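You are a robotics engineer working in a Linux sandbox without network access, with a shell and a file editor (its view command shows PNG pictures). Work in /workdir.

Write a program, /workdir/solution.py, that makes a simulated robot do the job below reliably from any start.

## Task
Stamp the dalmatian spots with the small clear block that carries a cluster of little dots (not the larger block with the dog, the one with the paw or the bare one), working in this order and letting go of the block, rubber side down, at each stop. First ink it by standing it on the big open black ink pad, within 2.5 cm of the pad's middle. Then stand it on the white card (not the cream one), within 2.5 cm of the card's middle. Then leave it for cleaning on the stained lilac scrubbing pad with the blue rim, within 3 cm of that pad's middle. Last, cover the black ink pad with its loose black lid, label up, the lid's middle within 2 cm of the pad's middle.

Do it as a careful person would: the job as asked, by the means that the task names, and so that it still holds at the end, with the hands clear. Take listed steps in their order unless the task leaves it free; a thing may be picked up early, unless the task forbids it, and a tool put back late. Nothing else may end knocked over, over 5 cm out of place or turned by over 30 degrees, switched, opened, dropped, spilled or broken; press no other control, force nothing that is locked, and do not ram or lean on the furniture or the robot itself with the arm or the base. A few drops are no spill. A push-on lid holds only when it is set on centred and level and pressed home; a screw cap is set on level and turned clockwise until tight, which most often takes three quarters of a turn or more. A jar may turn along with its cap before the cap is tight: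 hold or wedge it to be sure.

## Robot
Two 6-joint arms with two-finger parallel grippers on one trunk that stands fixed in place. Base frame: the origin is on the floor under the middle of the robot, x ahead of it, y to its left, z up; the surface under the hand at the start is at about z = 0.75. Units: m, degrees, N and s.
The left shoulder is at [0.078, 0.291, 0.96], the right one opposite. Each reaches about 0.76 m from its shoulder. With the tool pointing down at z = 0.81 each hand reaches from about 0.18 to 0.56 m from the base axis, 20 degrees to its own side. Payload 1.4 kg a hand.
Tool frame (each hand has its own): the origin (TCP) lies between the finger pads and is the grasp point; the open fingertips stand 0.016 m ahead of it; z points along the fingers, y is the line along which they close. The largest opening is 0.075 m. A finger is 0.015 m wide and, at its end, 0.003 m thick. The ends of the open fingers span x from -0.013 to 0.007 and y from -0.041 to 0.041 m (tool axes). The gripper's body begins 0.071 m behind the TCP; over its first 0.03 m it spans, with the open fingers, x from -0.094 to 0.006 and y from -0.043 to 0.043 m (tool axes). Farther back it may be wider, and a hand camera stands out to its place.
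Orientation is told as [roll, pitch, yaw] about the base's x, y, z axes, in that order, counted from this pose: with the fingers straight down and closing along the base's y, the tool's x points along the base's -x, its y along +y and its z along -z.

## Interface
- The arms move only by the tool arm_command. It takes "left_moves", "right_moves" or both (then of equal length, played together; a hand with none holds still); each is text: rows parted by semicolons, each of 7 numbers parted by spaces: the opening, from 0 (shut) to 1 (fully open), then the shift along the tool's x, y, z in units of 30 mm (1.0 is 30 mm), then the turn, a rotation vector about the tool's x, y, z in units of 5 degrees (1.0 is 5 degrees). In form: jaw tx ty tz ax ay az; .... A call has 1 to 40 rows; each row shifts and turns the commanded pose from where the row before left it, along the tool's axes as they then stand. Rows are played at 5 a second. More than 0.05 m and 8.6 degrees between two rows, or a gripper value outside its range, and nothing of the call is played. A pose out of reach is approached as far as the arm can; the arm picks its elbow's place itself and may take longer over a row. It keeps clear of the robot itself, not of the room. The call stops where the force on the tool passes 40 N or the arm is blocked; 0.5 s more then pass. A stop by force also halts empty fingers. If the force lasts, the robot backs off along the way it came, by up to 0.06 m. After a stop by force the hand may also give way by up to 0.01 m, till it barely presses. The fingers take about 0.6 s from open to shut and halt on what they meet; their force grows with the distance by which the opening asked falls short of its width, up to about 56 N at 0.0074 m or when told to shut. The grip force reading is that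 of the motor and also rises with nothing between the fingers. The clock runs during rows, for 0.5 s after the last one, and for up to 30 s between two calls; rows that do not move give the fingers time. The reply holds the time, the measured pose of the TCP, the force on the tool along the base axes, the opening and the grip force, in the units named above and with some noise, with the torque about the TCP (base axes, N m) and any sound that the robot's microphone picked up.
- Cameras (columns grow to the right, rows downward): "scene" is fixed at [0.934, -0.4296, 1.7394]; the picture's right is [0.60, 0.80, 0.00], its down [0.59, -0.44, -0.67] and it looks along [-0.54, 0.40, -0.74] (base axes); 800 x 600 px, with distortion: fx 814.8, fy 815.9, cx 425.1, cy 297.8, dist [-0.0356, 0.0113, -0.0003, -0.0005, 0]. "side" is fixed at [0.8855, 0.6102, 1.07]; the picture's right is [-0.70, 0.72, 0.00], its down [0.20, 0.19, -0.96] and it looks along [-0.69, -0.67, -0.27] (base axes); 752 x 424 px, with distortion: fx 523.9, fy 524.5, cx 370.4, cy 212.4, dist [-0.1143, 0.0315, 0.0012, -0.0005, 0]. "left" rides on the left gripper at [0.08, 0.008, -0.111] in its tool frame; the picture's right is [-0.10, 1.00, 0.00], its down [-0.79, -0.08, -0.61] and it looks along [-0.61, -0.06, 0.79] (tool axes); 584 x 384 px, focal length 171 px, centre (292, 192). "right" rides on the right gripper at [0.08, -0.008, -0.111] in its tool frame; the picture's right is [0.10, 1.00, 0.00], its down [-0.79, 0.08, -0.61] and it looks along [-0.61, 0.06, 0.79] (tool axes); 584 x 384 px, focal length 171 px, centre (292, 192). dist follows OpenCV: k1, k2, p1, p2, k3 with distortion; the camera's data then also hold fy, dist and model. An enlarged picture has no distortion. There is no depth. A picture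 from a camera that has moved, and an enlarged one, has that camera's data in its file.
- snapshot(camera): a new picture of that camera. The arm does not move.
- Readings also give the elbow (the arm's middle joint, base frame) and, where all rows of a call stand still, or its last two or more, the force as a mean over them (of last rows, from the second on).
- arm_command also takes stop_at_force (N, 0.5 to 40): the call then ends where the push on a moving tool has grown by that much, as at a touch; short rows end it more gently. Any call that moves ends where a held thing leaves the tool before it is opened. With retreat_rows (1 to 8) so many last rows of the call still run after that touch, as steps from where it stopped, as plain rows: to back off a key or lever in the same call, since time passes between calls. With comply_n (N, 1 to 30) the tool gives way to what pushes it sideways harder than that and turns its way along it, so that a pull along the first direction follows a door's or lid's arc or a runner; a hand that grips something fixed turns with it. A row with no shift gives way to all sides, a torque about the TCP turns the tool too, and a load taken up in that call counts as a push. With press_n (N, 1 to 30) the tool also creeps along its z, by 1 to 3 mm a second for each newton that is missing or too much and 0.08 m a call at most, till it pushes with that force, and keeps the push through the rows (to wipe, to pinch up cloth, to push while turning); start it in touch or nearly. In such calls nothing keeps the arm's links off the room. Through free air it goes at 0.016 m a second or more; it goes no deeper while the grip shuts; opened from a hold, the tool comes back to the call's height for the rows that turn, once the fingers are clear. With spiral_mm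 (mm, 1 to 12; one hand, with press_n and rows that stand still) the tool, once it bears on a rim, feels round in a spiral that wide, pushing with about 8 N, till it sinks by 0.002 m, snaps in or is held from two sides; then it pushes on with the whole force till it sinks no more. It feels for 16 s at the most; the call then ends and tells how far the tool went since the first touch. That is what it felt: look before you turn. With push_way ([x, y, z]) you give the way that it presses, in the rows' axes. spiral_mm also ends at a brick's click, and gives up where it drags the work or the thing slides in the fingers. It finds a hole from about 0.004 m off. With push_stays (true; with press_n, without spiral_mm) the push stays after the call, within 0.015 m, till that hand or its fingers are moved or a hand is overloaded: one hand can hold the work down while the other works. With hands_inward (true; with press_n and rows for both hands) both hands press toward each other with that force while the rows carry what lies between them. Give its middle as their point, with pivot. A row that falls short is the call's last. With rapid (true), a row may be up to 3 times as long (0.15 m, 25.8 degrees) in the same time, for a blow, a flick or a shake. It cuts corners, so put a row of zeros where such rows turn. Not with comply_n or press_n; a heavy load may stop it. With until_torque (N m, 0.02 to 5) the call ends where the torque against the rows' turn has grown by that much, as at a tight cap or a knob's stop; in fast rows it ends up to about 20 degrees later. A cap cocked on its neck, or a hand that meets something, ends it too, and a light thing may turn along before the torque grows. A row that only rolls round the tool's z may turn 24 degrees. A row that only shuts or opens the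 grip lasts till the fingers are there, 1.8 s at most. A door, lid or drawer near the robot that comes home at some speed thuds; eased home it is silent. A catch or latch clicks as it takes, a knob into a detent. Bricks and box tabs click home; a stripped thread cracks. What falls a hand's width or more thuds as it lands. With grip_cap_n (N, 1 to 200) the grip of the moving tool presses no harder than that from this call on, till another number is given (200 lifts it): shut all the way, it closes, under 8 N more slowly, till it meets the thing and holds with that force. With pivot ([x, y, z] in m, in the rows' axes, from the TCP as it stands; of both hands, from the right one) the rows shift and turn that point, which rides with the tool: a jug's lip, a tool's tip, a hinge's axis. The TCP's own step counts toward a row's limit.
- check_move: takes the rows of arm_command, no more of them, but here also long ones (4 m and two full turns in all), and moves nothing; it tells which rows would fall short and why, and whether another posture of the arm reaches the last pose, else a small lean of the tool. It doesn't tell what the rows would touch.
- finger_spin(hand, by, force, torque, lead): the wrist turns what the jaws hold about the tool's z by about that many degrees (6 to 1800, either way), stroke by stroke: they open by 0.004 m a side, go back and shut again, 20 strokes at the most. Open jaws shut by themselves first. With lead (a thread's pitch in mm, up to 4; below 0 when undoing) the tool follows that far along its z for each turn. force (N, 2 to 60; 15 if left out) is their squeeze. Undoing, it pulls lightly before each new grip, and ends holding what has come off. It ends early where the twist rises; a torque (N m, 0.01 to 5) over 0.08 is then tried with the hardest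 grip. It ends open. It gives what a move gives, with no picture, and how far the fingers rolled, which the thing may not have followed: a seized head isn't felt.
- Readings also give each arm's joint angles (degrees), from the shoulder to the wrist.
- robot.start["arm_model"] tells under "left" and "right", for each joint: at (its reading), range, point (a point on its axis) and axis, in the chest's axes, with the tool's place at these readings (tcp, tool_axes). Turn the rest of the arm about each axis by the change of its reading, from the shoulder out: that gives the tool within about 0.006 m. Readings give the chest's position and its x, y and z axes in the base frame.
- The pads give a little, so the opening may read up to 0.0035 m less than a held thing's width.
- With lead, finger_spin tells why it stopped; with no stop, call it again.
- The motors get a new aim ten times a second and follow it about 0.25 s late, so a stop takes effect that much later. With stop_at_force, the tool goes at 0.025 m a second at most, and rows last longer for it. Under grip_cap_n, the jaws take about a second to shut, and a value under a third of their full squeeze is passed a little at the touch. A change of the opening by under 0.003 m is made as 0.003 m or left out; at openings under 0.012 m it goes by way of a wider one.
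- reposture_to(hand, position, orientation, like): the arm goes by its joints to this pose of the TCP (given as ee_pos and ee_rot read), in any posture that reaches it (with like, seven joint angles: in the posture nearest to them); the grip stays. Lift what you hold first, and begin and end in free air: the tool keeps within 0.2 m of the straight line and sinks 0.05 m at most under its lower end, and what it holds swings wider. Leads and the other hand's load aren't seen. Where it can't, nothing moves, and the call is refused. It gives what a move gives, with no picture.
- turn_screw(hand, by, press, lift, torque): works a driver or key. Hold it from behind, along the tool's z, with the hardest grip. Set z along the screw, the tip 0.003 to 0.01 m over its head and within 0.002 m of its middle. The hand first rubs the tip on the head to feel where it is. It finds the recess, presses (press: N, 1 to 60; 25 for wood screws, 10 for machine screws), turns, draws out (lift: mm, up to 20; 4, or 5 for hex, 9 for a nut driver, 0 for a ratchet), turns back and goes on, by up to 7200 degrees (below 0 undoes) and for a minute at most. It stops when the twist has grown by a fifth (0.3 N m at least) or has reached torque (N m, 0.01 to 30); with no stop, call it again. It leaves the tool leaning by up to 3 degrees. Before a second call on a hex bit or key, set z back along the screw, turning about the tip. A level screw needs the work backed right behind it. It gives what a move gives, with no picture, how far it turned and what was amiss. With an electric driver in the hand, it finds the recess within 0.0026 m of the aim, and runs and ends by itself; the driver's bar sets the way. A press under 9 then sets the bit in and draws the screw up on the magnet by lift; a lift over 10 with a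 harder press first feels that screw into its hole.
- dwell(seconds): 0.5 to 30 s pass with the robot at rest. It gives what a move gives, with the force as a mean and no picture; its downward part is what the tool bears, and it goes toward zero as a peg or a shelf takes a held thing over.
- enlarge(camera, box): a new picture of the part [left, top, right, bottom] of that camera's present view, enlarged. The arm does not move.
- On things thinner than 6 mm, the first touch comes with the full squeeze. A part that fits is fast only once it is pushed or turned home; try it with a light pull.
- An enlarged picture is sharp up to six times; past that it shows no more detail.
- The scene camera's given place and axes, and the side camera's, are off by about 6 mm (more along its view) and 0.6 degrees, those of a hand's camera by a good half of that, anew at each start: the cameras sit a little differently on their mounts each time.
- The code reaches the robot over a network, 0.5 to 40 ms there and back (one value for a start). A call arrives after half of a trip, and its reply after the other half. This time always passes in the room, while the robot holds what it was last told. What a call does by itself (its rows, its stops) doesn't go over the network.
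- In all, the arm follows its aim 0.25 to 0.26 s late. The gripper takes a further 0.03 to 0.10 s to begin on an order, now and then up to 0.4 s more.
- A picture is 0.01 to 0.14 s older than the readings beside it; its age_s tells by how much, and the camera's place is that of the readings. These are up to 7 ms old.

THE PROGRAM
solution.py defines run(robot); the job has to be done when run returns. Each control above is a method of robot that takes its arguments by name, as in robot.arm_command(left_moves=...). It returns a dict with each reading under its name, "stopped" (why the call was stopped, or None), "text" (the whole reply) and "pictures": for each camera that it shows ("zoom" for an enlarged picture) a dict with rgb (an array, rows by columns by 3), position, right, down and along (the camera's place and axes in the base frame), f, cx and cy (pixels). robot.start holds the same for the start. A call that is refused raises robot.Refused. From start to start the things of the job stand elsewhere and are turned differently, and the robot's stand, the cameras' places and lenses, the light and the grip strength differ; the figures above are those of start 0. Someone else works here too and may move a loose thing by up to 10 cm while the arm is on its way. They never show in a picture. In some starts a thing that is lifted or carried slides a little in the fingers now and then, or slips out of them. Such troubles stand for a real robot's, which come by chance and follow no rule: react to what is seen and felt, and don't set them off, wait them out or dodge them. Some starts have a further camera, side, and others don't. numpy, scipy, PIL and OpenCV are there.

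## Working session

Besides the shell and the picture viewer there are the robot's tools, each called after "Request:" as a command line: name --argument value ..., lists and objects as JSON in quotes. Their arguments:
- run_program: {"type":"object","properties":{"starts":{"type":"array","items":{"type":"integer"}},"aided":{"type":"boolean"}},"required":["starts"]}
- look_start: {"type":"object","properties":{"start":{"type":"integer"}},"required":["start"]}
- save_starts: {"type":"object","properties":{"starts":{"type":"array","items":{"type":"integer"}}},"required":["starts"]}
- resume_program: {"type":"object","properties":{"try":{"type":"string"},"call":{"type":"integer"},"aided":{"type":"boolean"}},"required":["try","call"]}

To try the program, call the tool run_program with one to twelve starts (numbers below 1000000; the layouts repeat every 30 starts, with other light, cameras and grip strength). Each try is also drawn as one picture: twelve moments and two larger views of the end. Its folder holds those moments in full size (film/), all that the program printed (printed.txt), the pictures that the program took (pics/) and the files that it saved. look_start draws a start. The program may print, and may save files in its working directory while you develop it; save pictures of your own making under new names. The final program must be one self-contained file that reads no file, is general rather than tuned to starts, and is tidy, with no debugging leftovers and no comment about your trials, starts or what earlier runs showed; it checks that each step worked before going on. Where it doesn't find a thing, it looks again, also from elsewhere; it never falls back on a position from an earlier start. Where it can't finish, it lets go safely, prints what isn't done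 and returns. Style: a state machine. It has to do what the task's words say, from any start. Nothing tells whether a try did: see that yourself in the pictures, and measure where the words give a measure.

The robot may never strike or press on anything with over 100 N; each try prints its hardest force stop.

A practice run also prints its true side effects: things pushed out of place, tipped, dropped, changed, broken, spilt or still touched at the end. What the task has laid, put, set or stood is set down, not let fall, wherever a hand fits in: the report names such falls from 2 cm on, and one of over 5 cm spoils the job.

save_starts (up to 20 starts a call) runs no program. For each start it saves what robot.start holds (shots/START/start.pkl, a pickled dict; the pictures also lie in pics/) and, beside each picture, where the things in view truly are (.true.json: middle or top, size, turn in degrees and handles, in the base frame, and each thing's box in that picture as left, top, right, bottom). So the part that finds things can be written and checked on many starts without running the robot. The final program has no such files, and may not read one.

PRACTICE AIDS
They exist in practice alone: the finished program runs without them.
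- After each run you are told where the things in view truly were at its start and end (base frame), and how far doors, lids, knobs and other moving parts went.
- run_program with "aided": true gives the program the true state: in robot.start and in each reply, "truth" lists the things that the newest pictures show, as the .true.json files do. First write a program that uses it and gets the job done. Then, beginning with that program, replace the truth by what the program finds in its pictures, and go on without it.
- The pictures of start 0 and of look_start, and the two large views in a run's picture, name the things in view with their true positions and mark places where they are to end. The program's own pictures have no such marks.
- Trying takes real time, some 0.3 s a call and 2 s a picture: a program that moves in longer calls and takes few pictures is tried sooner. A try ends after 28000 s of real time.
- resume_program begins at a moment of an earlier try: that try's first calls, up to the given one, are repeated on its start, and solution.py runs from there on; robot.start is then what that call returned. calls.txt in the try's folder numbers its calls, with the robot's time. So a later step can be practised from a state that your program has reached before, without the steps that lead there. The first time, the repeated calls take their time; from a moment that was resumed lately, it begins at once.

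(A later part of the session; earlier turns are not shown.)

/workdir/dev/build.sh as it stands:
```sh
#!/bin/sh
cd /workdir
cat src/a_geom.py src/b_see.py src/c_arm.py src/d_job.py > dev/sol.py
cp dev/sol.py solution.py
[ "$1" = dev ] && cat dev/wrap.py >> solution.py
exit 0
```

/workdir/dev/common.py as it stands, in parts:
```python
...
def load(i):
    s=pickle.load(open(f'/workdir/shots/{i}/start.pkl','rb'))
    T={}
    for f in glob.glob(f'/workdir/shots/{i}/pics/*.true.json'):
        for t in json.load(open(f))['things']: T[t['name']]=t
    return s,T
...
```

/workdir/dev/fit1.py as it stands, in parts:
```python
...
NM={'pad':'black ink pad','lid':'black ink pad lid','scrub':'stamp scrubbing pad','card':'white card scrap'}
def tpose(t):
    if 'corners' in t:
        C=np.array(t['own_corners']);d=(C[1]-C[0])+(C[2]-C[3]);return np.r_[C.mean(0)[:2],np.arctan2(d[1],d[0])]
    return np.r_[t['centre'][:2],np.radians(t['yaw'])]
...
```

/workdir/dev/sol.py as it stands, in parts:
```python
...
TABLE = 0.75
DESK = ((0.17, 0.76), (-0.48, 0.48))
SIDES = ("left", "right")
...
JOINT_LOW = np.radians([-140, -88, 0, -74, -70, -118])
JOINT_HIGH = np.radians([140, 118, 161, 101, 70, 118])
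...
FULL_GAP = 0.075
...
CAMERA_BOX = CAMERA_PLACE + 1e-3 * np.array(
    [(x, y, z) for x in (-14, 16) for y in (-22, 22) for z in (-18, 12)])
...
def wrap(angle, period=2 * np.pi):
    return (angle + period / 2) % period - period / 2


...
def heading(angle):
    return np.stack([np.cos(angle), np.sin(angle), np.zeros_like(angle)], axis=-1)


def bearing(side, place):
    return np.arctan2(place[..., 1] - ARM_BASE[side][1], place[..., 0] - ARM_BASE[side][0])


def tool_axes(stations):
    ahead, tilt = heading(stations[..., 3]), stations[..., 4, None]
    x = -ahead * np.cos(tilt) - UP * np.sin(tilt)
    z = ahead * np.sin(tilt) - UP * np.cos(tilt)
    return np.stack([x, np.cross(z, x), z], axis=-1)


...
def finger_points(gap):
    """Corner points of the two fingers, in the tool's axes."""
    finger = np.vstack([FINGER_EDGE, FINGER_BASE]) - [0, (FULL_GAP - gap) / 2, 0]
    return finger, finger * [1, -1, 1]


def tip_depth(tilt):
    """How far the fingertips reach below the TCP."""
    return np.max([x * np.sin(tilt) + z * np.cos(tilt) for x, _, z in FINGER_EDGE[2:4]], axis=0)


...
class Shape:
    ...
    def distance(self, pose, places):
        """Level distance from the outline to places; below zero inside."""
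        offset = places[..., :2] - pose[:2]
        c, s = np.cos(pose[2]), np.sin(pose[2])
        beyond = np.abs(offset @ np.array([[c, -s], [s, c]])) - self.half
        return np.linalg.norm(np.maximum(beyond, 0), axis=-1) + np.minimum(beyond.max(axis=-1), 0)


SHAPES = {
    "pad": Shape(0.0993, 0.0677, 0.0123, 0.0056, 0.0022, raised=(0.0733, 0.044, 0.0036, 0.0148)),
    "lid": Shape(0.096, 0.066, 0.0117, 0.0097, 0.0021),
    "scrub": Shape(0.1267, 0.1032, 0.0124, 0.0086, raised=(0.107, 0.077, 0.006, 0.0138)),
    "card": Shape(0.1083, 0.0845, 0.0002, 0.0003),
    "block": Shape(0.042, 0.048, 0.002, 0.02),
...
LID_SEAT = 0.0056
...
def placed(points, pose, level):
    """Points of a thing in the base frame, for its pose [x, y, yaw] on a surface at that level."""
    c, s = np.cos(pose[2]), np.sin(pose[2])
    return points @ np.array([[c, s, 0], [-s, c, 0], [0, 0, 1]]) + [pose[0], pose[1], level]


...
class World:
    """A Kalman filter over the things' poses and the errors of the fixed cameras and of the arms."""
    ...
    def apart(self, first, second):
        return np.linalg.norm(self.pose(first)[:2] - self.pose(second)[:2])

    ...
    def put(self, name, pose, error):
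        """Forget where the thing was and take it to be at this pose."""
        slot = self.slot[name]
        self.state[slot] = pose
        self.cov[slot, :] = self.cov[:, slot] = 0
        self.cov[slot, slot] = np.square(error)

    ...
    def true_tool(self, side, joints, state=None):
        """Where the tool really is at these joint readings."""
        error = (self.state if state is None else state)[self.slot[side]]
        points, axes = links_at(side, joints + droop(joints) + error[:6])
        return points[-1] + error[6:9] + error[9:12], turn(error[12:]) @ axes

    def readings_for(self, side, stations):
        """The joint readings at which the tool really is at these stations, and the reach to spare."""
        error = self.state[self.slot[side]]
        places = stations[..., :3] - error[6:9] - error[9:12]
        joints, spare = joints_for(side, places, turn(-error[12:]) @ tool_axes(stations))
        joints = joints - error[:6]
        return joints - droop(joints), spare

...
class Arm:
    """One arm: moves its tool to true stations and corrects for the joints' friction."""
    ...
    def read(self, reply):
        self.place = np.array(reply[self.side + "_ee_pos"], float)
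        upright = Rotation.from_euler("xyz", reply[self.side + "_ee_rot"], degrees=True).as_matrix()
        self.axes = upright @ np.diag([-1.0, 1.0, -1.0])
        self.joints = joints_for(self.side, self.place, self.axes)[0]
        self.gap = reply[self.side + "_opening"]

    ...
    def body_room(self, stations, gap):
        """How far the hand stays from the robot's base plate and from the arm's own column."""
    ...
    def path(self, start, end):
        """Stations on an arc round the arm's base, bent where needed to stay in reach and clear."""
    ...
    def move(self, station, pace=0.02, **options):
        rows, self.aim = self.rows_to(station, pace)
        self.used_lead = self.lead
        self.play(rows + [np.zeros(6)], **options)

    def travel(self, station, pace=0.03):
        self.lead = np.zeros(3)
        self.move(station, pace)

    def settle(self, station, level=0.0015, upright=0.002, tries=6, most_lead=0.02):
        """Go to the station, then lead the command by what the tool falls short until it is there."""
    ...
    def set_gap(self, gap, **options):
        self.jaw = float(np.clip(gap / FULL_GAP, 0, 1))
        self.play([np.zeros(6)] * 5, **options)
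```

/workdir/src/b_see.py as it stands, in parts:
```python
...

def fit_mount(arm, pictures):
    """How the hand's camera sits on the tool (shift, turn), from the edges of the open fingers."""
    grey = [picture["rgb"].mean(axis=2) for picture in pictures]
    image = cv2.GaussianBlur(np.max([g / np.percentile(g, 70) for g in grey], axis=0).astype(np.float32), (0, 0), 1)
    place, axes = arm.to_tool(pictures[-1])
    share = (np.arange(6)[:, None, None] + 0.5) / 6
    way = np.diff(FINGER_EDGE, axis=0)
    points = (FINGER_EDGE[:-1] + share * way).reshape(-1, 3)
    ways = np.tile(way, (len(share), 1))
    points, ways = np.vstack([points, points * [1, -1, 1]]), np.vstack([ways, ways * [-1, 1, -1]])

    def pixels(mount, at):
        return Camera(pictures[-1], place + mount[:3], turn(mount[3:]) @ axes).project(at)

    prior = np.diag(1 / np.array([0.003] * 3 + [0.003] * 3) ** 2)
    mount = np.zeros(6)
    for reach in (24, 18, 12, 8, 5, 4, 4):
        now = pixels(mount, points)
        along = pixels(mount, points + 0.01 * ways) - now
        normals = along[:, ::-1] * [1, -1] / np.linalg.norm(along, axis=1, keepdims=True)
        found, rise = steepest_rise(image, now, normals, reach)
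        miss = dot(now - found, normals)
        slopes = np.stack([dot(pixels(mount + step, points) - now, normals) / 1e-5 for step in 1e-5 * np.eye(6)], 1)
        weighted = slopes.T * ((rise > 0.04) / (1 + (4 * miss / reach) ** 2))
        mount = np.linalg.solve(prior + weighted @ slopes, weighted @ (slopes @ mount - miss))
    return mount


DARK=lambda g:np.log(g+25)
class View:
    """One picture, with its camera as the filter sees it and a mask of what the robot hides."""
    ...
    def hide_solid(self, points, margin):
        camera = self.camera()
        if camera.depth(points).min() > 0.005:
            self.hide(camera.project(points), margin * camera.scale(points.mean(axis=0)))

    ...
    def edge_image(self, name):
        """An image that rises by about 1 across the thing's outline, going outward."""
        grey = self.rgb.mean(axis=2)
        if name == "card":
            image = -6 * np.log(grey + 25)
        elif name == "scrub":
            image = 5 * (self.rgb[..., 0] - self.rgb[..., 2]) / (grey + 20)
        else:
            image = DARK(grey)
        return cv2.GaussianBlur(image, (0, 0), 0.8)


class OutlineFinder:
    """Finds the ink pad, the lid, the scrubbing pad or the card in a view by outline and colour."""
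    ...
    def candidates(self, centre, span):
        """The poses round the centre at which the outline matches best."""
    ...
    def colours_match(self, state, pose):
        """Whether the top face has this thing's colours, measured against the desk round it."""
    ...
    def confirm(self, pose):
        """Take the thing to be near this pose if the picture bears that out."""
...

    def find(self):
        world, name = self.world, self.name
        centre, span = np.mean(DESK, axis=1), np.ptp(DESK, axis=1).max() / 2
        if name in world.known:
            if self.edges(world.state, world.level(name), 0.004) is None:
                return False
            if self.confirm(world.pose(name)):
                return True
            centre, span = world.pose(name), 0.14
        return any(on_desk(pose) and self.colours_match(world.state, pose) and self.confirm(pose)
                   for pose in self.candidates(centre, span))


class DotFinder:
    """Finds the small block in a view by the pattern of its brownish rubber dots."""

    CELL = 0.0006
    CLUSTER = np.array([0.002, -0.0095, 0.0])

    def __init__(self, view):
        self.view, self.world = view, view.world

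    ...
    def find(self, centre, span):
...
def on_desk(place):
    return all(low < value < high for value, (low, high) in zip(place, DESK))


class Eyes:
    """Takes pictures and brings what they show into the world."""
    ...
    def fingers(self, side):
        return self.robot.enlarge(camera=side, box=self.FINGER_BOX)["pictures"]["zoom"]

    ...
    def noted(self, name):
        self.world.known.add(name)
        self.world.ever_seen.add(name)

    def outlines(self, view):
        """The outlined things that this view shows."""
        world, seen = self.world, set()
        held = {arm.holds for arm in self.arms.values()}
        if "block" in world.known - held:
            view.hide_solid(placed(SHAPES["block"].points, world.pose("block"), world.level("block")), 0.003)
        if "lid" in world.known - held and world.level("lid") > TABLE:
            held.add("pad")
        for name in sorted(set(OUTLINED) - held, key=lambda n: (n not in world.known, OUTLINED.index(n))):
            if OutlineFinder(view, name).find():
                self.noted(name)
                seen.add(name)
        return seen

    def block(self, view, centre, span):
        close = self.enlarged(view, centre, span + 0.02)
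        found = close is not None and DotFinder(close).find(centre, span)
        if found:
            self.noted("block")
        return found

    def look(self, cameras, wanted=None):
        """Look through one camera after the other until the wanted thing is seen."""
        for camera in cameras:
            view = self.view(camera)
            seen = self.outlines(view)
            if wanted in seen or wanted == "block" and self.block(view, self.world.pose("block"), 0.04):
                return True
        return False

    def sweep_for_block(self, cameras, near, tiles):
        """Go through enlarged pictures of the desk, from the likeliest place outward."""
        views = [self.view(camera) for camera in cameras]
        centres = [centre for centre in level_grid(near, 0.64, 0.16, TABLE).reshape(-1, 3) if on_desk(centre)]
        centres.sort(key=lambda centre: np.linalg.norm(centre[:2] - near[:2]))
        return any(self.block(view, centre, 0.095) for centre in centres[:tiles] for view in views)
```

```bash
cd /workdir && python - <<'E'
s=open('src/b_see.py').read()
s=s.replace("            image = DARK(grey)\n","            image = grey / 90\n").replace("DARK=lambda g:np.log(g+25)\n","")
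old=s[s.index("    def find(self):\n        world, name = self.world, self.name"):s.index("class DotFinder")]
new='''    def find(self):
        """True if the thing is seen, False if it is gone from its place, None if the view can't tell."""
        world, name = self.world, self.name
        centre, span, verdict = np.mean(DESK, axis=1), np.ptp(DESK, axis=1).max() / 2, None
        if name in world.known:
            edges = self.edges(world.state, world.level(name), 0.004)
            if edges is None:
                return None
            if self.confirm(world.pose(name)):
                return True
            centre, span = world.pose(name), 0.14
            verdict = False if edges.share > 0.45 else None
        return any(on_desk(pose) and self.colours_match(world.state, pose) and self.confirm(pose)
                   for pose in self.candidates(centre, span)) or verdict


'''
s=s.replace(old,new)
old=s[s.index("    def outlines(self, view):"):s.index("    def block(self, view")]
new='''    def outlines(self, view):
        """Look for each outlined thing in this view; gives the finder's verdicts."""
        world, verdicts = self.world, {}
        skip = {arm.holds for arm in self.arms.values()}
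        if "block" in world.known - skip:
            view.hide_solid(placed(SHAPES["block"].points, world.pose("block"), world.level("block")), 0.003)
        if "lid" in world.known - skip and world.level("lid") > TABLE:
            skip.add("pad")
        for name in sorted((name for name in OUTLINED if name not in skip), key=lambda name: name not in world.known):
            verdicts[name] = OutlineFinder(view, name).find()
            if verdicts[name]:
                self.noted(name)
        return verdicts

'''
s=s.replace(old,new)
old=s[s.index("    def look(self, cameras"):s.index("    def sweep_for_block")]
new='''    def look(self, cameras, wanted=None):
        """Look through one camera after the other until the wanted thing is seen; forget it if it is gone."""
        gone = False
        for camera in cameras:
            view = self.view(camera)
            verdict = self.outlines(view).get(wanted)
            if verdict or wanted == "block" and self.block(view, self.world.pose("block"), 0.04):
                return True
            gone |= verdict is False
        if gone:
            self.world.known.discard(wanted)
        return False

'''
s=s.replace(old,new)
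open('src/b_see.py','w').write(s)
E
cat > src/d_job.py <<'E'

# ---------------------------------------------------------------- planning

Step = namedtuple("Step", "thing goal within words")
STEPS = (Step("block", "pad", 0.025, "inking the block on the black pad"),
         Step("block", "card", 0.025, "stamping the white card"),
         Step("block", "scrub", 0.03, "leaving the block on the scrubbing pad"),
         Step("lid", "pad", 0.02, "covering the ink pad"))
Grip = namedtuple("Grip", "tip_height open_gap least most force")
GRIPS = {"block": Grip(0.005, 0.067, 0.035, 0.052, 30), "lid": Grip(0.0025, FULL_GAP, 0.058, 0.069, 20)}
HOVER, CARRY = 0.055, 0.04
# A way to move a thing: the hand, its tilt, its yaw against the thing's own, and at the goal
# the thing's offset from the middle and the hand's yaw against the goal's own.
Transfer = namedtuple("Transfer", "side tilt grip_yaw offset goal_yaw")


def raised(station, by):
    return station + np.array([0, 0, by, 0, 0])


def grip_station(thing, place, level, yaw, tilt):
    """The station of a hand that holds the thing by its middle; the arguments broadcast."""
    ahead = 0.002 * np.cos(tilt) + 0.01 * np.sin(tilt)
    return np.stack(np.broadcast_arrays(
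        place[..., 0] - ahead * np.cos(yaw), place[..., 1] - ahead * np.sin(yaw),
        level + GRIPS[thing].tip_height + tip_depth(tilt), yaw, tilt), axis=-1)


def goal_level(step):
    return TABLE + (LID_SEAT if step.thing == "lid" else SHAPES[step.goal].height)


class Planner:
    """Chooses hand, tilt and yaws so that this step and the later ones are well within reach."""

    TILTS = np.radians([-20, -10, 0, 10, 15, 20, 25, 30, 35, 40, 45])
    YAWS = {"block": np.radians(np.arange(0, 360, 7.5)), "lid": np.radians([0, 180])}
    GRIP_YAWS = {"block": np.radians([0, 90, 180, 270]), "lid": np.radians([0, 180])}
    OFFSETS = {"block": np.vstack([[0, 0], 0.012 * heading(np.radians(np.arange(0, 360, 45)))[:, :2]]),
               "lid": np.zeros((1, 2))}

    def __init__(self, world, arms):
        self.world, self.arms = world, arms

    def thing_room(self, stations, gap, ignore):
        """How far the fingers and the camera stay from the other things."""
        hand = np.vstack([finger[2:7] for finger in finger_points(gap)] + [CAMERA_BOX])
        points = stations[..., None, :3] + hand @ np.swapaxes(tool_axes(stations), -1, -2)
        room = np.full(stations.shape[:-1], 1.0)
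        for name in self.world.known - {"card", *ignore}:
            top = self.world.level(name) + SHAPES[name].height
            beside = SHAPES[name].distance(self.world.pose(name), points)
            room = np.minimum(room, np.maximum(beside, points[..., 2] - top).min(axis=-1))
        return room

    def strain(self, side, stations, gap, ignore):
        """A cost that grows as a station nears any limit, and is infinite beyond one."""
        margins = [(self.arms[side].body_room(stations, gap) - 0.004) / 0.008,
                   (self.thing_room(stations, gap, ignore) - 0.001) / 0.005]
        for height in (0, HOVER):
            joints, spare = self.world.readings_for(side, raised(stations, height))
            room = np.minimum(joints - JOINT_LOW, JOINT_HIGH - joints).min(axis=-1)
            margins += [(spare - 0.003) / 0.015, (room - np.radians(2)) / np.radians(8)]
        margins = np.array(margins)
        cost = np.where(margins > 0, np.exp(-np.abs(margins)), np.inf).sum(axis=0)
        return cost + 1.5 * (stations[..., 4] / self.TILTS[-1]) ** 2

    def site_costs(self, thing, pose, level, offsets, yaws, tilts, ignore):
        """Strain by hand, offset, yaw and tilt for holding the thing at that pose."""
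        stations = grip_station(thing, (pose[:2] + offsets)[:, None, None], level, (pose[2] + yaws)[:, None], tilts)
        return np.array([self.strain(side, stations, GRIPS[thing].open_gap, ignore) for side in SIDES])

    def pick_costs(self, thing, pose):
        level = self.world.level(thing, pose)
        under = [name for name in OUTLINED if SHAPES[name].distance(self.world.pose(name), pose) < 0]
        return self.site_costs(thing, pose, level, np.zeros((1, 2)), self.GRIP_YAWS[thing], self.TILTS,
                               [thing, *under])[:, 0]

    def goal_costs(self, index):
        """Strain at this step's goal, and the same with the best way on from there added."""
        step = STEPS[index]
        offsets, yaws = self.OFFSETS[step.thing], self.YAWS[step.thing]
        here = self.site_costs(step.thing, self.world.pose(step.goal), goal_level(step), offsets, yaws, self.TILTS,
                               [step.thing, step.goal])
        total = here + 70 * np.linalg.norm(offsets, axis=1)[:, None, None]
        if index + 1 < len(STEPS) and STEPS[index + 1].thing == step.thing:
            onward = here + self.goal_costs(index + 1).min(axis=(1, 2), keepdims=True)
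            by_quarter = onward.min(axis=(0, 3)).reshape(len(offsets), 4, -1).min(axis=1)
            total = total + np.minimum(np.tile(by_quarter, 4), 50)[:, :, None]
        return total

    def transfer(self, index, under_way=None):
        """The best transfer for this step, or None; one under way keeps its grip."""
        step, world = STEPS[index], self.world
        goal = self.goal_costs(index)
        grip_yaws, yaws = self.GRIP_YAWS[step.thing], self.YAWS[step.thing]
        if under_way:
            pick = np.full((len(SIDES), len(grip_yaws), len(self.TILTS)), np.inf)
            pick[SIDES.index(under_way.side), grip_yaws == under_way.grip_yaw, self.TILTS == under_way.tilt] = 0
        else:
            pick = self.pick_costs(step.thing, world.pose(step.thing))
        for k, side in enumerate(SIDES):
            start = wrap(world.pose(step.thing)[2] + grip_yaws - bearing(side, world.pose(step.thing)))
            end = wrap(world.pose(step.goal)[2] + yaws - bearing(side, world.pose(step.goal)))
            pick[k] += 0.05 * np.abs(start)[:, None]
            goal[k] += 0.05 * np.abs(end)[:, None]
        total = pick[:, :, None, None, :] + goal[:, None]
        side, grip, offset, yaw, tilt = np.unravel_index(total.argmin(), total.shape)
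        if np.isinf(total.min()):
            return None
        return Transfer(SIDES[side], self.TILTS[tilt], grip_yaws[grip], self.OFFSETS[step.thing][offset], yaws[yaw])


# ---------------------------------------------------------------- the job

class Job:
    """The state machine: each state is a method that returns the next one."""

    PARKED = {"left": np.array([0.3, 0.35, 0.97, np.radians(-25), np.radians(20)]),
              "right": np.array([0.3, -0.35, 0.97, np.radians(25), np.radians(20)])}
    MOST_TRIES = 8

    def __init__(self, robot):
        self.robot = robot
        self.world = World()
        self.arms = {side: Arm(robot, side, self.world) for side in SIDES}
        self.eyes = Eyes(robot, self.world, self.arms)
        self.planner = Planner(self.world, self.arms)
        self.index = 0
        self.tries = Counter()
        self.transfer = None
        self.planned = {}

    def run(self):
        state = self.survey
        while state:
            try:
                state = state()
            except (Interrupted, self.robot.Refused) as trouble:
                print(trouble)
                state = self.recover

    @property
    def step(self):
        return STEPS[self.index]

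    @property
    def arm(self):
        return self.arms[self.transfer.side]

    def cameras(self):
        """All cameras, the working hand's first."""
        side = self.transfer.side
        return [side, *self.eyes.fixed[:1], *(other for other in SIDES if other != side), *self.eyes.fixed[1:]]

    def pick_station(self):
        thing, pose = self.step.thing, self.world.pose(self.step.thing)
        return grip_station(thing, pose, self.world.level(thing), pose[2] + self.transfer.grip_yaw, self.transfer.tilt)

    def goal_station(self):
        pose = self.world.pose(self.step.goal)
        return grip_station(self.step.thing, pose[:2] + self.transfer.offset, goal_level(self.step),
                            pose[2] + self.transfer.goal_yaw, self.transfer.tilt)

    def has_moved(self, name):
        change = self.world.pose(name) - self.planned[name]
        return name not in self.world.known or np.linalg.norm(change[:2]) > 0.012 or abs(wrap(change[2])) > 0.15

    def rise(self, arm, height):
        station = arm.station()
        if station[2] < height - 0.005:
            arm.move(raised(station, height - station[2]))

    def park(self, arm):
        if np.linalg.norm(arm.station()[:3] - self.PARKED[arm.side][:3]) > 0.04:
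            self.rise(arm, TABLE + 0.09)
            arm.travel(self.PARKED[arm.side], 0.04)

    def survey(self):
        for camera in self.eyes.fixed:
            self.eyes.outlines(self.eyes.view(camera, self.robot.start["pictures"][camera]))
        for arm in self.arms.values():
            arm.set_gap(FULL_GAP)
            first = self.eyes.fingers(arm.side)
            arm.travel(self.PARKED[arm.side], 0.04)
            arm.mount = fit_mount(arm, [first, self.eyes.fingers(arm.side)])
        self.eyes.look([*self.eyes.fixed, *SIDES])
        return self.plan

    def search(self):
        world = self.world
        for arm in self.arms.values():
            self.park(arm)
        self.eyes.look([*self.eyes.fixed, *SIDES])
        if "block" not in world.known:
            near = world.pose("block") if "block" in world.ever_seen else (world.pose("pad") + world.pose("card")) / 2
            self.eyes.sweep_for_block([*self.eyes.fixed[:1], *SIDES], near, 9)
        return self.plan

    def plan(self):
        world = self.world
        self.tries[self.index] += 1
        if self.tries[self.index] > self.MOST_TRIES:
            return self.give_up
        if any(name not in world.known for step in STEPS[self.index:] for name in step[:2]):
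            return self.search
        self.transfer = self.planner.transfer(self.index)
        if self.transfer is None:
            return self.give_up
        self.planned = {name: world.pose(name) for name in SHAPES}
        return self.approach

    def approach(self):
        arm, thing = self.arm, self.step.thing
        for other in self.arms.values():
            if other is not arm:
                self.park(other)
        arm.jaw = GRIPS[thing].open_gap / FULL_GAP
        arm.travel(raised(self.pick_station(), HOVER))
        if not self.eyes.look(self.cameras(), thing):
            print("not seen", thing)
        return self.plan if self.has_moved(thing) or self.has_moved(self.step.goal) else self.grasp

    def grasp(self):
        arm, thing, grip = self.arm, self.step.thing, GRIPS[self.step.thing]
        just_above = SHAPES[thing].height + 0.005
        arm.settle(raised(self.pick_station(), just_above), 0.003, 0.004)
        self.eyes.look(self.cameras()[:1], thing)
        if self.has_moved(thing):
            self.rise(arm, self.pick_station()[2] + HOVER)
            return self.plan
        arm.settle(raised(self.pick_station(), just_above - 0.003), 0.0015, 0.004)
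        arm.settle(self.pick_station(), 0.003, 0.0015, most_lead=0.012)
        arm.set_gap(0, grip_cap_n=grip.force)
        if not grip.least < arm.gap < grip.most:
            print(f"The fingers closed to {arm.gap:.3f} m, which is not the {thing}")
            return self.recover
        place, axes = self.world.true_tool(arm.side, arm.joints)
        arm.holds = thing
        arm.load = (placed(SHAPES[thing].points, self.world.pose(thing), self.world.level(thing)) - place) @ axes
        self.grip_error = arm.station() - self.pick_station()
        arm.settle(raised(self.pick_station(), TABLE + CARRY - self.world.level(thing)), 0.01, 0.004, tries=2)
        return self.carry

    def carry(self):
        arm, step = self.arm, self.step
        arm.travel(raised(self.goal_station(), TABLE + CARRY - goal_level(step)), 0.02)
        if arm.gap < GRIPS[step.thing].least:
            return self.recover
        self.eyes.look(self.cameras(), step.goal)
        return self.aim_anew if self.has_moved(step.goal) else self.set_down

    def aim_anew(self):
        self.transfer = self.planner.transfer(self.index, self.transfer)
        self.planned[self.step.goal] = self.world.pose(self.step.goal)
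        return self.carry

    def set_down(self):
        arm, step, world = self.arm, self.step, self.world
        arm.settle(raised(self.goal_station(), 0.012), 0.003, 0.004)
        self.eyes.look(self.cameras()[:2], step.goal)
        if self.has_moved(step.goal):
            self.rise(arm, self.goal_station()[2] + TABLE + CARRY - goal_level(step))
            return self.aim_anew
        arm.settle(raised(self.goal_station(), 0.01), 0.002, 0.004)
        arm.settle(raised(self.goal_station(), self.grip_error[2] - 0.002), 0.004, 0.001, tries=3, most_lead=0.008)
        place, axes = world.true_tool(arm.side, arm.joints)
        middle = place + axes @ arm.load.mean(axis=0)
        world.put(step.thing, np.r_[middle[:2], arm.station()[3] - self.transfer.grip_yaw], [0.005, 0.005, 0.1])
        arm.holds = arm.load = None
        arm.set_gap(GRIPS[step.thing].open_gap)
        self.rise(arm, self.goal_station()[2] + HOVER)
        return self.verify

    def verify(self):
        step = self.step
        if not self.eyes.look(self.cameras(), step.thing):
            print("not seen", step.thing)
        print(step.words, self.world.apart(step.thing, step.goal))
        if self.world.apart(step.thing, step.goal) < step.within - 0.005:
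            self.index += 1
        return self.plan if self.index < len(STEPS) else self.finish

    def recover(self):
        return self.give_up

    def finish(self):
        for arm in self.arms.values():
            self.park(arm)

    def give_up(self):
        print("Not done:", "; ".join(step.words for step in STEPS[self.index:]))


def run(robot):
    Job(robot).run()
E
cat > dev/wrap.py <<'E'


# ======== dev logging only
import pickle as _pk, copy as _cp
np.set_printoptions(precision=4, suppress=True, linewidth=200)
_NM={'pad':'black ink pad','lid':'black ink pad lid','scrub':'stamp scrubbing pad','card':'white card scrap','block':'small acrylic block'}
class _Rob:
    def __init__(s,r):
        s._r=r;s.start=r.start;s.Refused=r.Refused;s.n=0;s.T={};s.last=r.start;s.note(r.start)
    def note(s,rep):
        for t in rep.get('truth') or []: s.T[t['name']]=t
    def __getattr__(s,k):
        f=getattr(s._r,k)
        def g(**kw):
            s.n+=1;rep=f(**kw);s.note(rep)
            if 'left_ee_pos' in rep: s.last=rep
            return rep
        return g
def _tp(t):
    if 'own_corners' in t:
        C=np.array(t['own_corners']);d=(C[1]-C[0])+(C[2]-C[3]);return np.r_[C.mean(0)[:2],np.arctan2(d[1],d[0])]
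    return np.r_[t['centre'][:2],np.radians(t['yaw'])]
_run=run
def run(robot):
    rob=_Rob(robot);LOG=open('dev.txt','w');views=[]
    def P(*a): print(f"[{rob.n:3d} {rob.last['t']:5.1f}]",*a,file=LOG,flush=True)
    job=Job(rob);w=job.world
    def errs():
        o=[]
        for k,n in _NM.items():
            if n in rob.T and k in w.known:
                e=w.pose(k)-_tp(rob.T[n]);o.append(f"{k} {e[0]*1e3:.1f} {e[1]*1e3:.1f} {np.degrees(wrap(e[2],np.pi)):.1f}")
            elif k in w.known: o.append(f"{k}@{w.pose(k)[0]:.3f},{w.pose(k)[1]:.3f},{np.degrees(w.pose(k)[2]):.0f}")
        return ' | '.join(o)
    def hook(cls,name,after):
        f=getattr(cls,name)
        f=getattr(f,'_f',f)
        def g(self,*a,**k):
            r=f(self,*a,**k);after(self,r,*a,**k);return r
        g._f=f;g.__name__=name;setattr(cls,name,g)
    for st in 'survey search plan approach grasp carry aim_anew set_down put_back draw_out verify recover finish give_up'.split():
        if hasattr(Job,st):
            def after(self,r,st=st):
                P('STATE',st,'->',getattr(r,'__name__',r),errs())
                if st in('plan','aim_anew') and r.__name__ in('approach','carry'):
                    t=self.transfer;P('   PLAN',self.index,t.side,'tilt',round(np.degrees(t.tilt)),'pick',self.pick_station(),'goal',self.goal_station(),t.offset)
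                if st in('set_down','grasp','verify','draw_out') and rob.T: P('   TRUTH',{k:(rob.T[n]['centre'],rob.T[n].get('yaw'),rob.T[n].get('tilt')) for k,n in _NM.items() if n in rob.T and k in('block','lid','pad')})
            hook(Job,st,after)
    def mv(self,r,station,*a,**k):
        e=self.station()-station
        P('   move',self.side,station[:3],np.degrees(station[3:]).round(0),'err',(e[:3]*1e3).round(1),np.degrees(wrap(e[3:])).round(1),'lead',(self.lead*1e3).round(1),'F',rob.last[self.side+'_force'],'gap',self.gap)
    hook(Arm,'move',mv)
    hook(Arm,'set_gap',lambda self,r,*a,**k:P('   gap',self.side,self.gap,rob.last[self.side+'_finger_force'],self.station()[:3],'F',rob.last[self.side+'_force']))
    init=getattr(View.__init__,'_f',View.__init__)
    def vinit(self,name,picture,world,arms):
        views.append(dict(n=rob.n,name=name,pic={k:v for k,v in picture.items() if k!='rgb'},png=cv2.imencode('.png',np.asarray(picture['rgb']))[1],world=_cp.deepcopy(world.__dict__),truth=dict(rob.T),step=job.index,
            arms={h:{k:_cp.deepcopy(v) for k,v in a.__dict__.items() if k not in('robot','world')} for h,a in arms.items()}))
        init(self,name,picture,world,arms);self.k=len(views)-1
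    vinit._f=init;View.__init__=vinit
    hook(Eyes,'outlines',lambda self,r,view:P('   view',view.k,view.name,r,errs()))
    hook(DotFinder,'find',lambda self,r,c,s:(views[self.view.k].update(dots=(np.array(c),s)),P('   dots',self.view.k,self.view.name,r,round(getattr(self,'score',0),2),errs())))
    try: job.run()
    finally:
        P('END',errs());P('mounts',{h:a.mount for h,a in job.arms.items()});P('arms',{h:w.state[w.slot[h]] for h in SIDES})
        _pk.dump(views,open('views.pkl','wb'))
E
dev/build.sh dev; cat > dev/t_plan.py <<'E'
import sys,time; sys.path.insert(0,'/workdir/dev')
from fit1 import load,tpose,NM,np
import sol as S
class R: pass
for i in range(30):
    s,T=load(i);r=R();r.start=s;j=S.Job(r);w=j.world
    for k,n in dict(NM,block='small acrylic block').items(): w.put(k,tpose(T[n]),[.001]*3);j.eyes.noted(k)
    out=[];t0=time.time()
    for j.index in range(4):
        t=j.transfer=j.planner.transfer(j.index)
        if t is None: out.append('NONE');
        else:
            a,b=j.pick_station(),j.goal_station()
            out.append(f"{t.side[0]} t{np.degrees(t.tilt):3.0f} {np.degrees(S.wrap(a[3]-S.bearing(t.side,a))):4.0f}>{np.degrees(S.wrap(b[3]-S.bearing(t.side,b))):4.0f} {'o' if t.offset.any() else ' '} s{1e3*min(w.readings_for(t.side,S.raised(x,h))[1] for x in (a,b) for h in (0,S.HOVER)):3.0f}")
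            w.put(j.step.thing,np.r_[w.pose(j.step.goal)[:2]+t.offset,b[3]-t.grip_yaw],[.001]*3)
    print(i,*out,'%.1fs'%(time.time()-t0),sep=' | ')
E
python dev/t_plan.py
```

```text
0 | r t 25    0>  -1   s 28 | l t 20   -8>  -0   s 28 | l t 20   -0> -77   s 28 | r t  0   45>  89   s102 | 0.4s
1 | r t 15  -15>  -2   s 35 | l t 15  -10>  -1   s 37 | l t 15   -1>   1   s 37 | r t 10   89> -70   s 43 | 0.4s
2 | r t 40  -19>   1   s 18 | l t 40  -24>   0   s 37 | l t 35    0>  -2   s 16 | l t 30  -27> -39   s 34 | 0.4s
3 | r t 20  -46>   3   s 27 | l t 30   -3>   2   s 39 | l t 30    2> -68   s 39 | r t  0   79>  79   s 67 | 0.4s
4 | r t 45  -37>  14   s 26 | l t 35   -3>   3   s 33 | l t 35    3>  -1   s 33 | r t  0  -99>  89   s 53 | 0.4s
5 | r t 25   24>  29 o s 24 | l t 45   -1>   0   s 16 | l t 35    0>   1   s 16 | r t  0   63>-106   s 42 | 0.4s
6 | l t 20   39>   2   s 34 | l t 20    2>  -0   s 28 | l t 20   -0> -54   s 28 | r t  0   80>  71   s 74 | 0.5s
7 | r t 20  -41>  23   s 35 | l t 35   -3>  -0   s 26 | l t 20   -0> -74   s 28 | r t-10   69> 105   s 37 | 0.5s
8 | r t 20  -14>  20   s 30 | l t 35   -4>  -3   s 28 | l t 25   -3> -62   s 35 | r t 10   57>  50   s 41 | 0.4s
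9 | r t 35  -32>  10   s 29 | l t 25   -9>  -3   s 35 | l t 25   -3> -19   s 35 | r t 10  -83> -13   s 45 | 0.4s
10 | l t 15    8>  -7   s 58 | l t 15   -7> -14   s 52 | l t-20 -103>  -2   s 50 | r t  0   60> -43   s 92 | 0.4s
11 | r t 30   36>  27   s 31 | l t 35    1>  -0   s 18 | l t 20   -0>  -0   s 28 | r t-10   85> 110   s 49 | 0.4s
12 | l t 25  -24>   1   s 42 | l t 20    1>  10   s 48 | l t 15   10> -25   s 51 | NONE | 0.5s
13 | r t 25  -12>  11   s 40 | l t 25   -7>  -3   s 35 | l t 25   -3> -51   s 35 | NONE | 0.5s
14 | r t 20   20>   3   s 26 | l t 20   -6>  -3   s 39 | l t 20   -3>  -1   s 39 | r t  0  -84> -72   s106 | 0.4s
15 | r t 30    3>  22   s 21 | l t 45   -4>   3   s 33 | l t 35    3> -47   s 33 | r t  0   74>  90   s 74 | 0.4s
16 | r t 20   -2>   0   s 54 | l t 40  -16>   0   s 37 | l t 35    0> -44   s 16 | r t  0   88>  90   s 23 | 0.4s
17 | r t 30  -28>  -2   s 18 | l t 30  -21>   2   s 39 | l t 30    2> -52   s 39 | r t-10   68> 103   s 24 | 0.4s
18 | r t 25  -25>  16   s 22 | l t 35   -6>  -3   s 35 | l t 25   -3> -65   s 35 | r t  0   46> -45   s 54 | 0.4s
19 | r t 20   20>   1   s 23 | l t 15   -7>  -1   s 37 | l t 15   -1>  -1   s 37 | NONE | 0.5s
20 | l t 30  -29>   1   s 37 | l t 25    1>  -0   s 27 | l t 20   -0>   3   s 28 | r t  0   40> -13   s 67 | 0.5s
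21 | r t 25    8>   3   s 40 | l t 25  -10>  -3   s 35 | l t 25   -3> -65   s 35 | r t  0   47> -80   s 81 | 0.4s
22 | l t 35   -6>   4   s 29 | l t 30    4>  -1   s 25 | l t 30   -1>   3   s 25 | r t 10   53> -52   s 32 | 0.4s
23 | r t 30    2>   1   s 41 | l t 25  -11>  -3   s 35 | l t 25   -3>  -1   s 35 | NONE | 0.4s
24 | r t 25   -9>  -0   s 45 | l t 15  -12>   9   s 53 | l t 15    9>  57   s 53 | r t 20   64> -31   s 41 | 0.4s
25 | l t 45   17>   2   s 33 | l t 35    2>   3   s 33 | l t 35    3> -49   s 33 | r t 10   87>  70   s 48 | 0.4s
26 | r t 25    7>  25   s 34 | l t 35   -4>  -0   s 16 | l t 20   -0>   3   s 28 | NONE | 0.4s
27 | r t 30    9>  -2   s 28 | l t 20  -14>  -0   s 28 | l t 20   -0> -70   s 28 | r t 25   77> -47   s 34 | 0.4s
28 | r t 25   -0>  -1   s 32 | l t 35  -17>   3   s 33 | l t 35    3>   3   s 33 | r t 10   76>  14   s 62 | 0.4s
29 | r t 10   44>  23   s 65 | l t 20  -56>  20   s 36 | l t-10  109>   2   s 18 | r t  0  -75> -23   s106 | 0.4s
```

Request:
run_program --starts '[1,6]' --aided true

```text
start 1: the program ran to its end; ended at 101 s after 120 calls; force stops 0; side effects: small acrylic block was let fall 4 cm into its place; picture: runs/007_start1/film.png
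truly, at the start (base frame, m): small acrylic block middle [0.505, -0.048, 0.762], turned -75.0 degrees; black ink pad middle [0.402, 0.035, 0.757], turned -25.0 degrees; white card scrap middle [0.533, 0.11, 0.75], its own corners [[0.491, 0.165, 0.75], [0.491, 0.057, 0.75], [0.575, 0.056, 0.75], [0.575, 0.164, 0.75]], 100% lying open; stamp scrubbing pad middle [0.352, 0.267, 0.757], turned 10.0 degrees; black ink pad lid middle [0.33, -0.291, 0.755], turned -90.0 degrees; bowl stamp middle [0.594, -0.315, 0.756], turned -90.0 degrees; stamp case lid middle [0.619, -0.315, 0.766], turned to -0.0 degrees (shut 0.0, open 178.0); dog stamp middle [0.622, -0.002, 0.769], turned -90.0 degrees; bone stamp middle [0.64, -0.273, 0.756], turned -90.0 degrees; stamp case middle [0.617, -0.315, 0.754], turned -90.0 degrees; large acrylic block middle [0.623, -0.003, 0.758], turned 90.0 degrees; heart stamp middle [0.638, -0.355, 0.756], turned -90.0 degrees; mister pump head middle [0.6, -0.475, 0.861], slid to -0.0 (shut 0.0, open 0.005); stamp cleaner mister middle [0.6, -0.475, 0.799], turned -90.0 degrees
truly, at the end (base frame, m): small acrylic block middle [0.486, 0.155, 0.762], turned -23.0 degrees; black ink pad middle [0.401, 0.035, 0.757], turned -25.0 degrees; white card scrap middle [0.529, 0.113, 0.75], its own corners [[0.486, 0.166, 0.75], [0.489, 0.058, 0.75], [0.573, 0.06, 0.75], [0.57, 0.168, 0.75]], 100% lying open; stamp scrubbing pad middle [0.352, 0.267, 0.757], turned 10.0 degrees; black ink pad lid middle [0.33, -0.291, 0.755], turned -90.0 degrees; dog stamp middle [0.622, -0.002, 0.769], turned -90.0 degrees; large acrylic block middle [0.623, -0.003, 0.758], turned 90.0 degrees; brown ink pad lid middle [0.772, 0.162, 0.768], turned -57.0 degrees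; brown ink pad middle [0.772, 0.162, 0.76], turned -57.0 degrees; mister pump head middle [0.6, -0.475, 0.861], slid to -0.0 (shut 0.0, open 0.005); kraft card offcut middle [0.675, 0.46, 0.75], its own corners [[0.681, 0.5, 0.75], [0.638, 0.445, 0.75], [0.669, 0.42, 0.75], [0.712, 0.475, 0.75]], 100% lying open; stamping platform lid middle [0.495, 0.54, 0.764], turned to -0.3 degrees (shut 0.0, open 180.0); blue ink pad lid middle [0.8, 0.268, 0.768], turned -101.0 degrees; blue ink pad middle [0.8, 0.268, 0.76], turned -101.0 degrees; stamping platform middle [0.499, 0.54, 0.759], turned -90.0 degrees; red ink pad lid middle [0.776, 0.345, 0.768], turned -73.0 degrees
truly, parts that move: stamp case lid turns from 0 (shut) to 178 (open) degrees: -0 at the start, -0 to -0 on the way, -0 at the end; mister pump head slides from 0 (shut) to 5 (open) mm: -0 at the start, -0 to -0 on the way, -0 at the end; stamping platform lid turns from 0 (shut) to 180 (open) degrees: -0.3 at the start, -0.3 to -0.3 on the way, -0.3 at the end; heat tool switch slides from 0 (shut) to 14 (open) mm: 0 at the start, 0 to 0 on the way, 0 at the end
not seen block
inking the block on the black pad 0.0009825881306648274
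not seen block
not seen block
stamping the white card 0.0031573921474071826
not seen block
left hand: stopped in row 7 (left hand): the held thing left the tool; the commanded pose is now the measured one
Not done: leaving the block on the scrubbing pad; covering the ink pad

start 6: the program ran to its end; ended at 153 s after 154 calls; force stops 0; side effects: none; picture: runs/007_start6/film.png
truly, at the start (base frame, m): small acrylic block middle [0.497, 0.01, 0.762], turned 5.0 degrees; black ink pad middle [0.407, -0.043, 0.757], turned -73.0 degrees; white card scrap middle [0.583, 0.16, 0.75], its own corners [[0.541, 0.215, 0.75], [0.541, 0.107, 0.75], [0.625, 0.106, 0.75], [0.625, 0.214, 0.75]], 100% lying open; stamp scrubbing pad middle [0.324, 0.265, 0.757], turned -83.0 degrees; black ink pad lid middle [0.275, -0.26, 0.755], turned -90.0 degrees; dog stamp middle [0.672, 0.048, 0.769], turned -90.0 degrees; large acrylic block middle [0.673, 0.047, 0.758], turned 90.0 degrees; stamping platform lid middle [0.545, 0.59, 0.764], turned to -0.3 degrees (shut 0.0, open 180.0); stamping platform middle [0.549, 0.59, 0.759], turned -90.0 degrees; woof word stamp middle [0.565, 0.585, 0.76], turned 90.0 degrees
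truly, at the end (base frame, m): small acrylic block middle [0.326, 0.266, 0.776], turned 22.0 degrees; black ink pad middle [0.4, -0.044, 0.757], turned -74.0 degrees; white card scrap middle [0.577, 0.163, 0.75], its own corners [[0.536, 0.218, 0.75], [0.534, 0.11, 0.75], [0.618, 0.108, 0.75], [0.62, 0.216, 0.75]], 100% lying open; stamp scrubbing pad middle [0.324, 0.265, 0.757], turned -83.0 degrees; black ink pad lid middle [0.4, -0.043, 0.762], turned -75.0 degrees; mister pump head middle [0.65, -0.425, 0.861], slid to -0.0 (shut 0.0, open 0.005); heat tool switch middle [0.583, -0.551, 0.806], slid to 0.0 (shut 0.0, open 0.014); heat tool middle [0.572, -0.55, 0.775], turned -90.0 degrees; stamping platform lid middle [0.545, 0.59, 0.764], turned to -0.3 degrees (shut 0.0, open 180.0); stamp cleaner mister middle [0.65, -0.425, 0.799], turned -90.0 degrees; stamping platform middle [0.549, 0.59, 0.759], turned -90.0 degrees; woof word stamp middle [0.565, 0.585, 0.76], turned 90.0 degrees; bowl stamp middle [0.644, -0.265, 0.756], turned -90.0 degrees; sponge middle [0.53, -0.645, 0.766]; stamp case lid middle [0.669, -0.265, 0.766], turned to -0.0 degrees (shut 0.0, open 178.0); stamp case middle [0.667, -0.265, 0.754], turned -90.0 degrees
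truly, parts that move: stamping platform lid turns from 0 (shut) to 180 (open) degrees: -0.3 at the start, -0.3 to -0.3 on the way, -0.3 at the end; mister pump head slides from 0 (shut) to 5 (open) mm: -0 at the start, -0 to -0 on the way, -0 at the end; heat tool switch slides from 0 (shut) to 14 (open) mm: 0 at the start, 0 to 0 on the way, 0 at the end; stamp case lid turns from 0 (shut) to 178 (open) degrees: -0 at the start, -0 to -0 on the way, -0 at the end
not seen block
inking the block on the black pad 0.001505974409600089
not seen block
not seen block
stamping the white card 0.0009302730297672106
not seen block
leaving the block on the scrubbing pad 0.002918551022903226
covering the ink pad 0.005318032006571941
```

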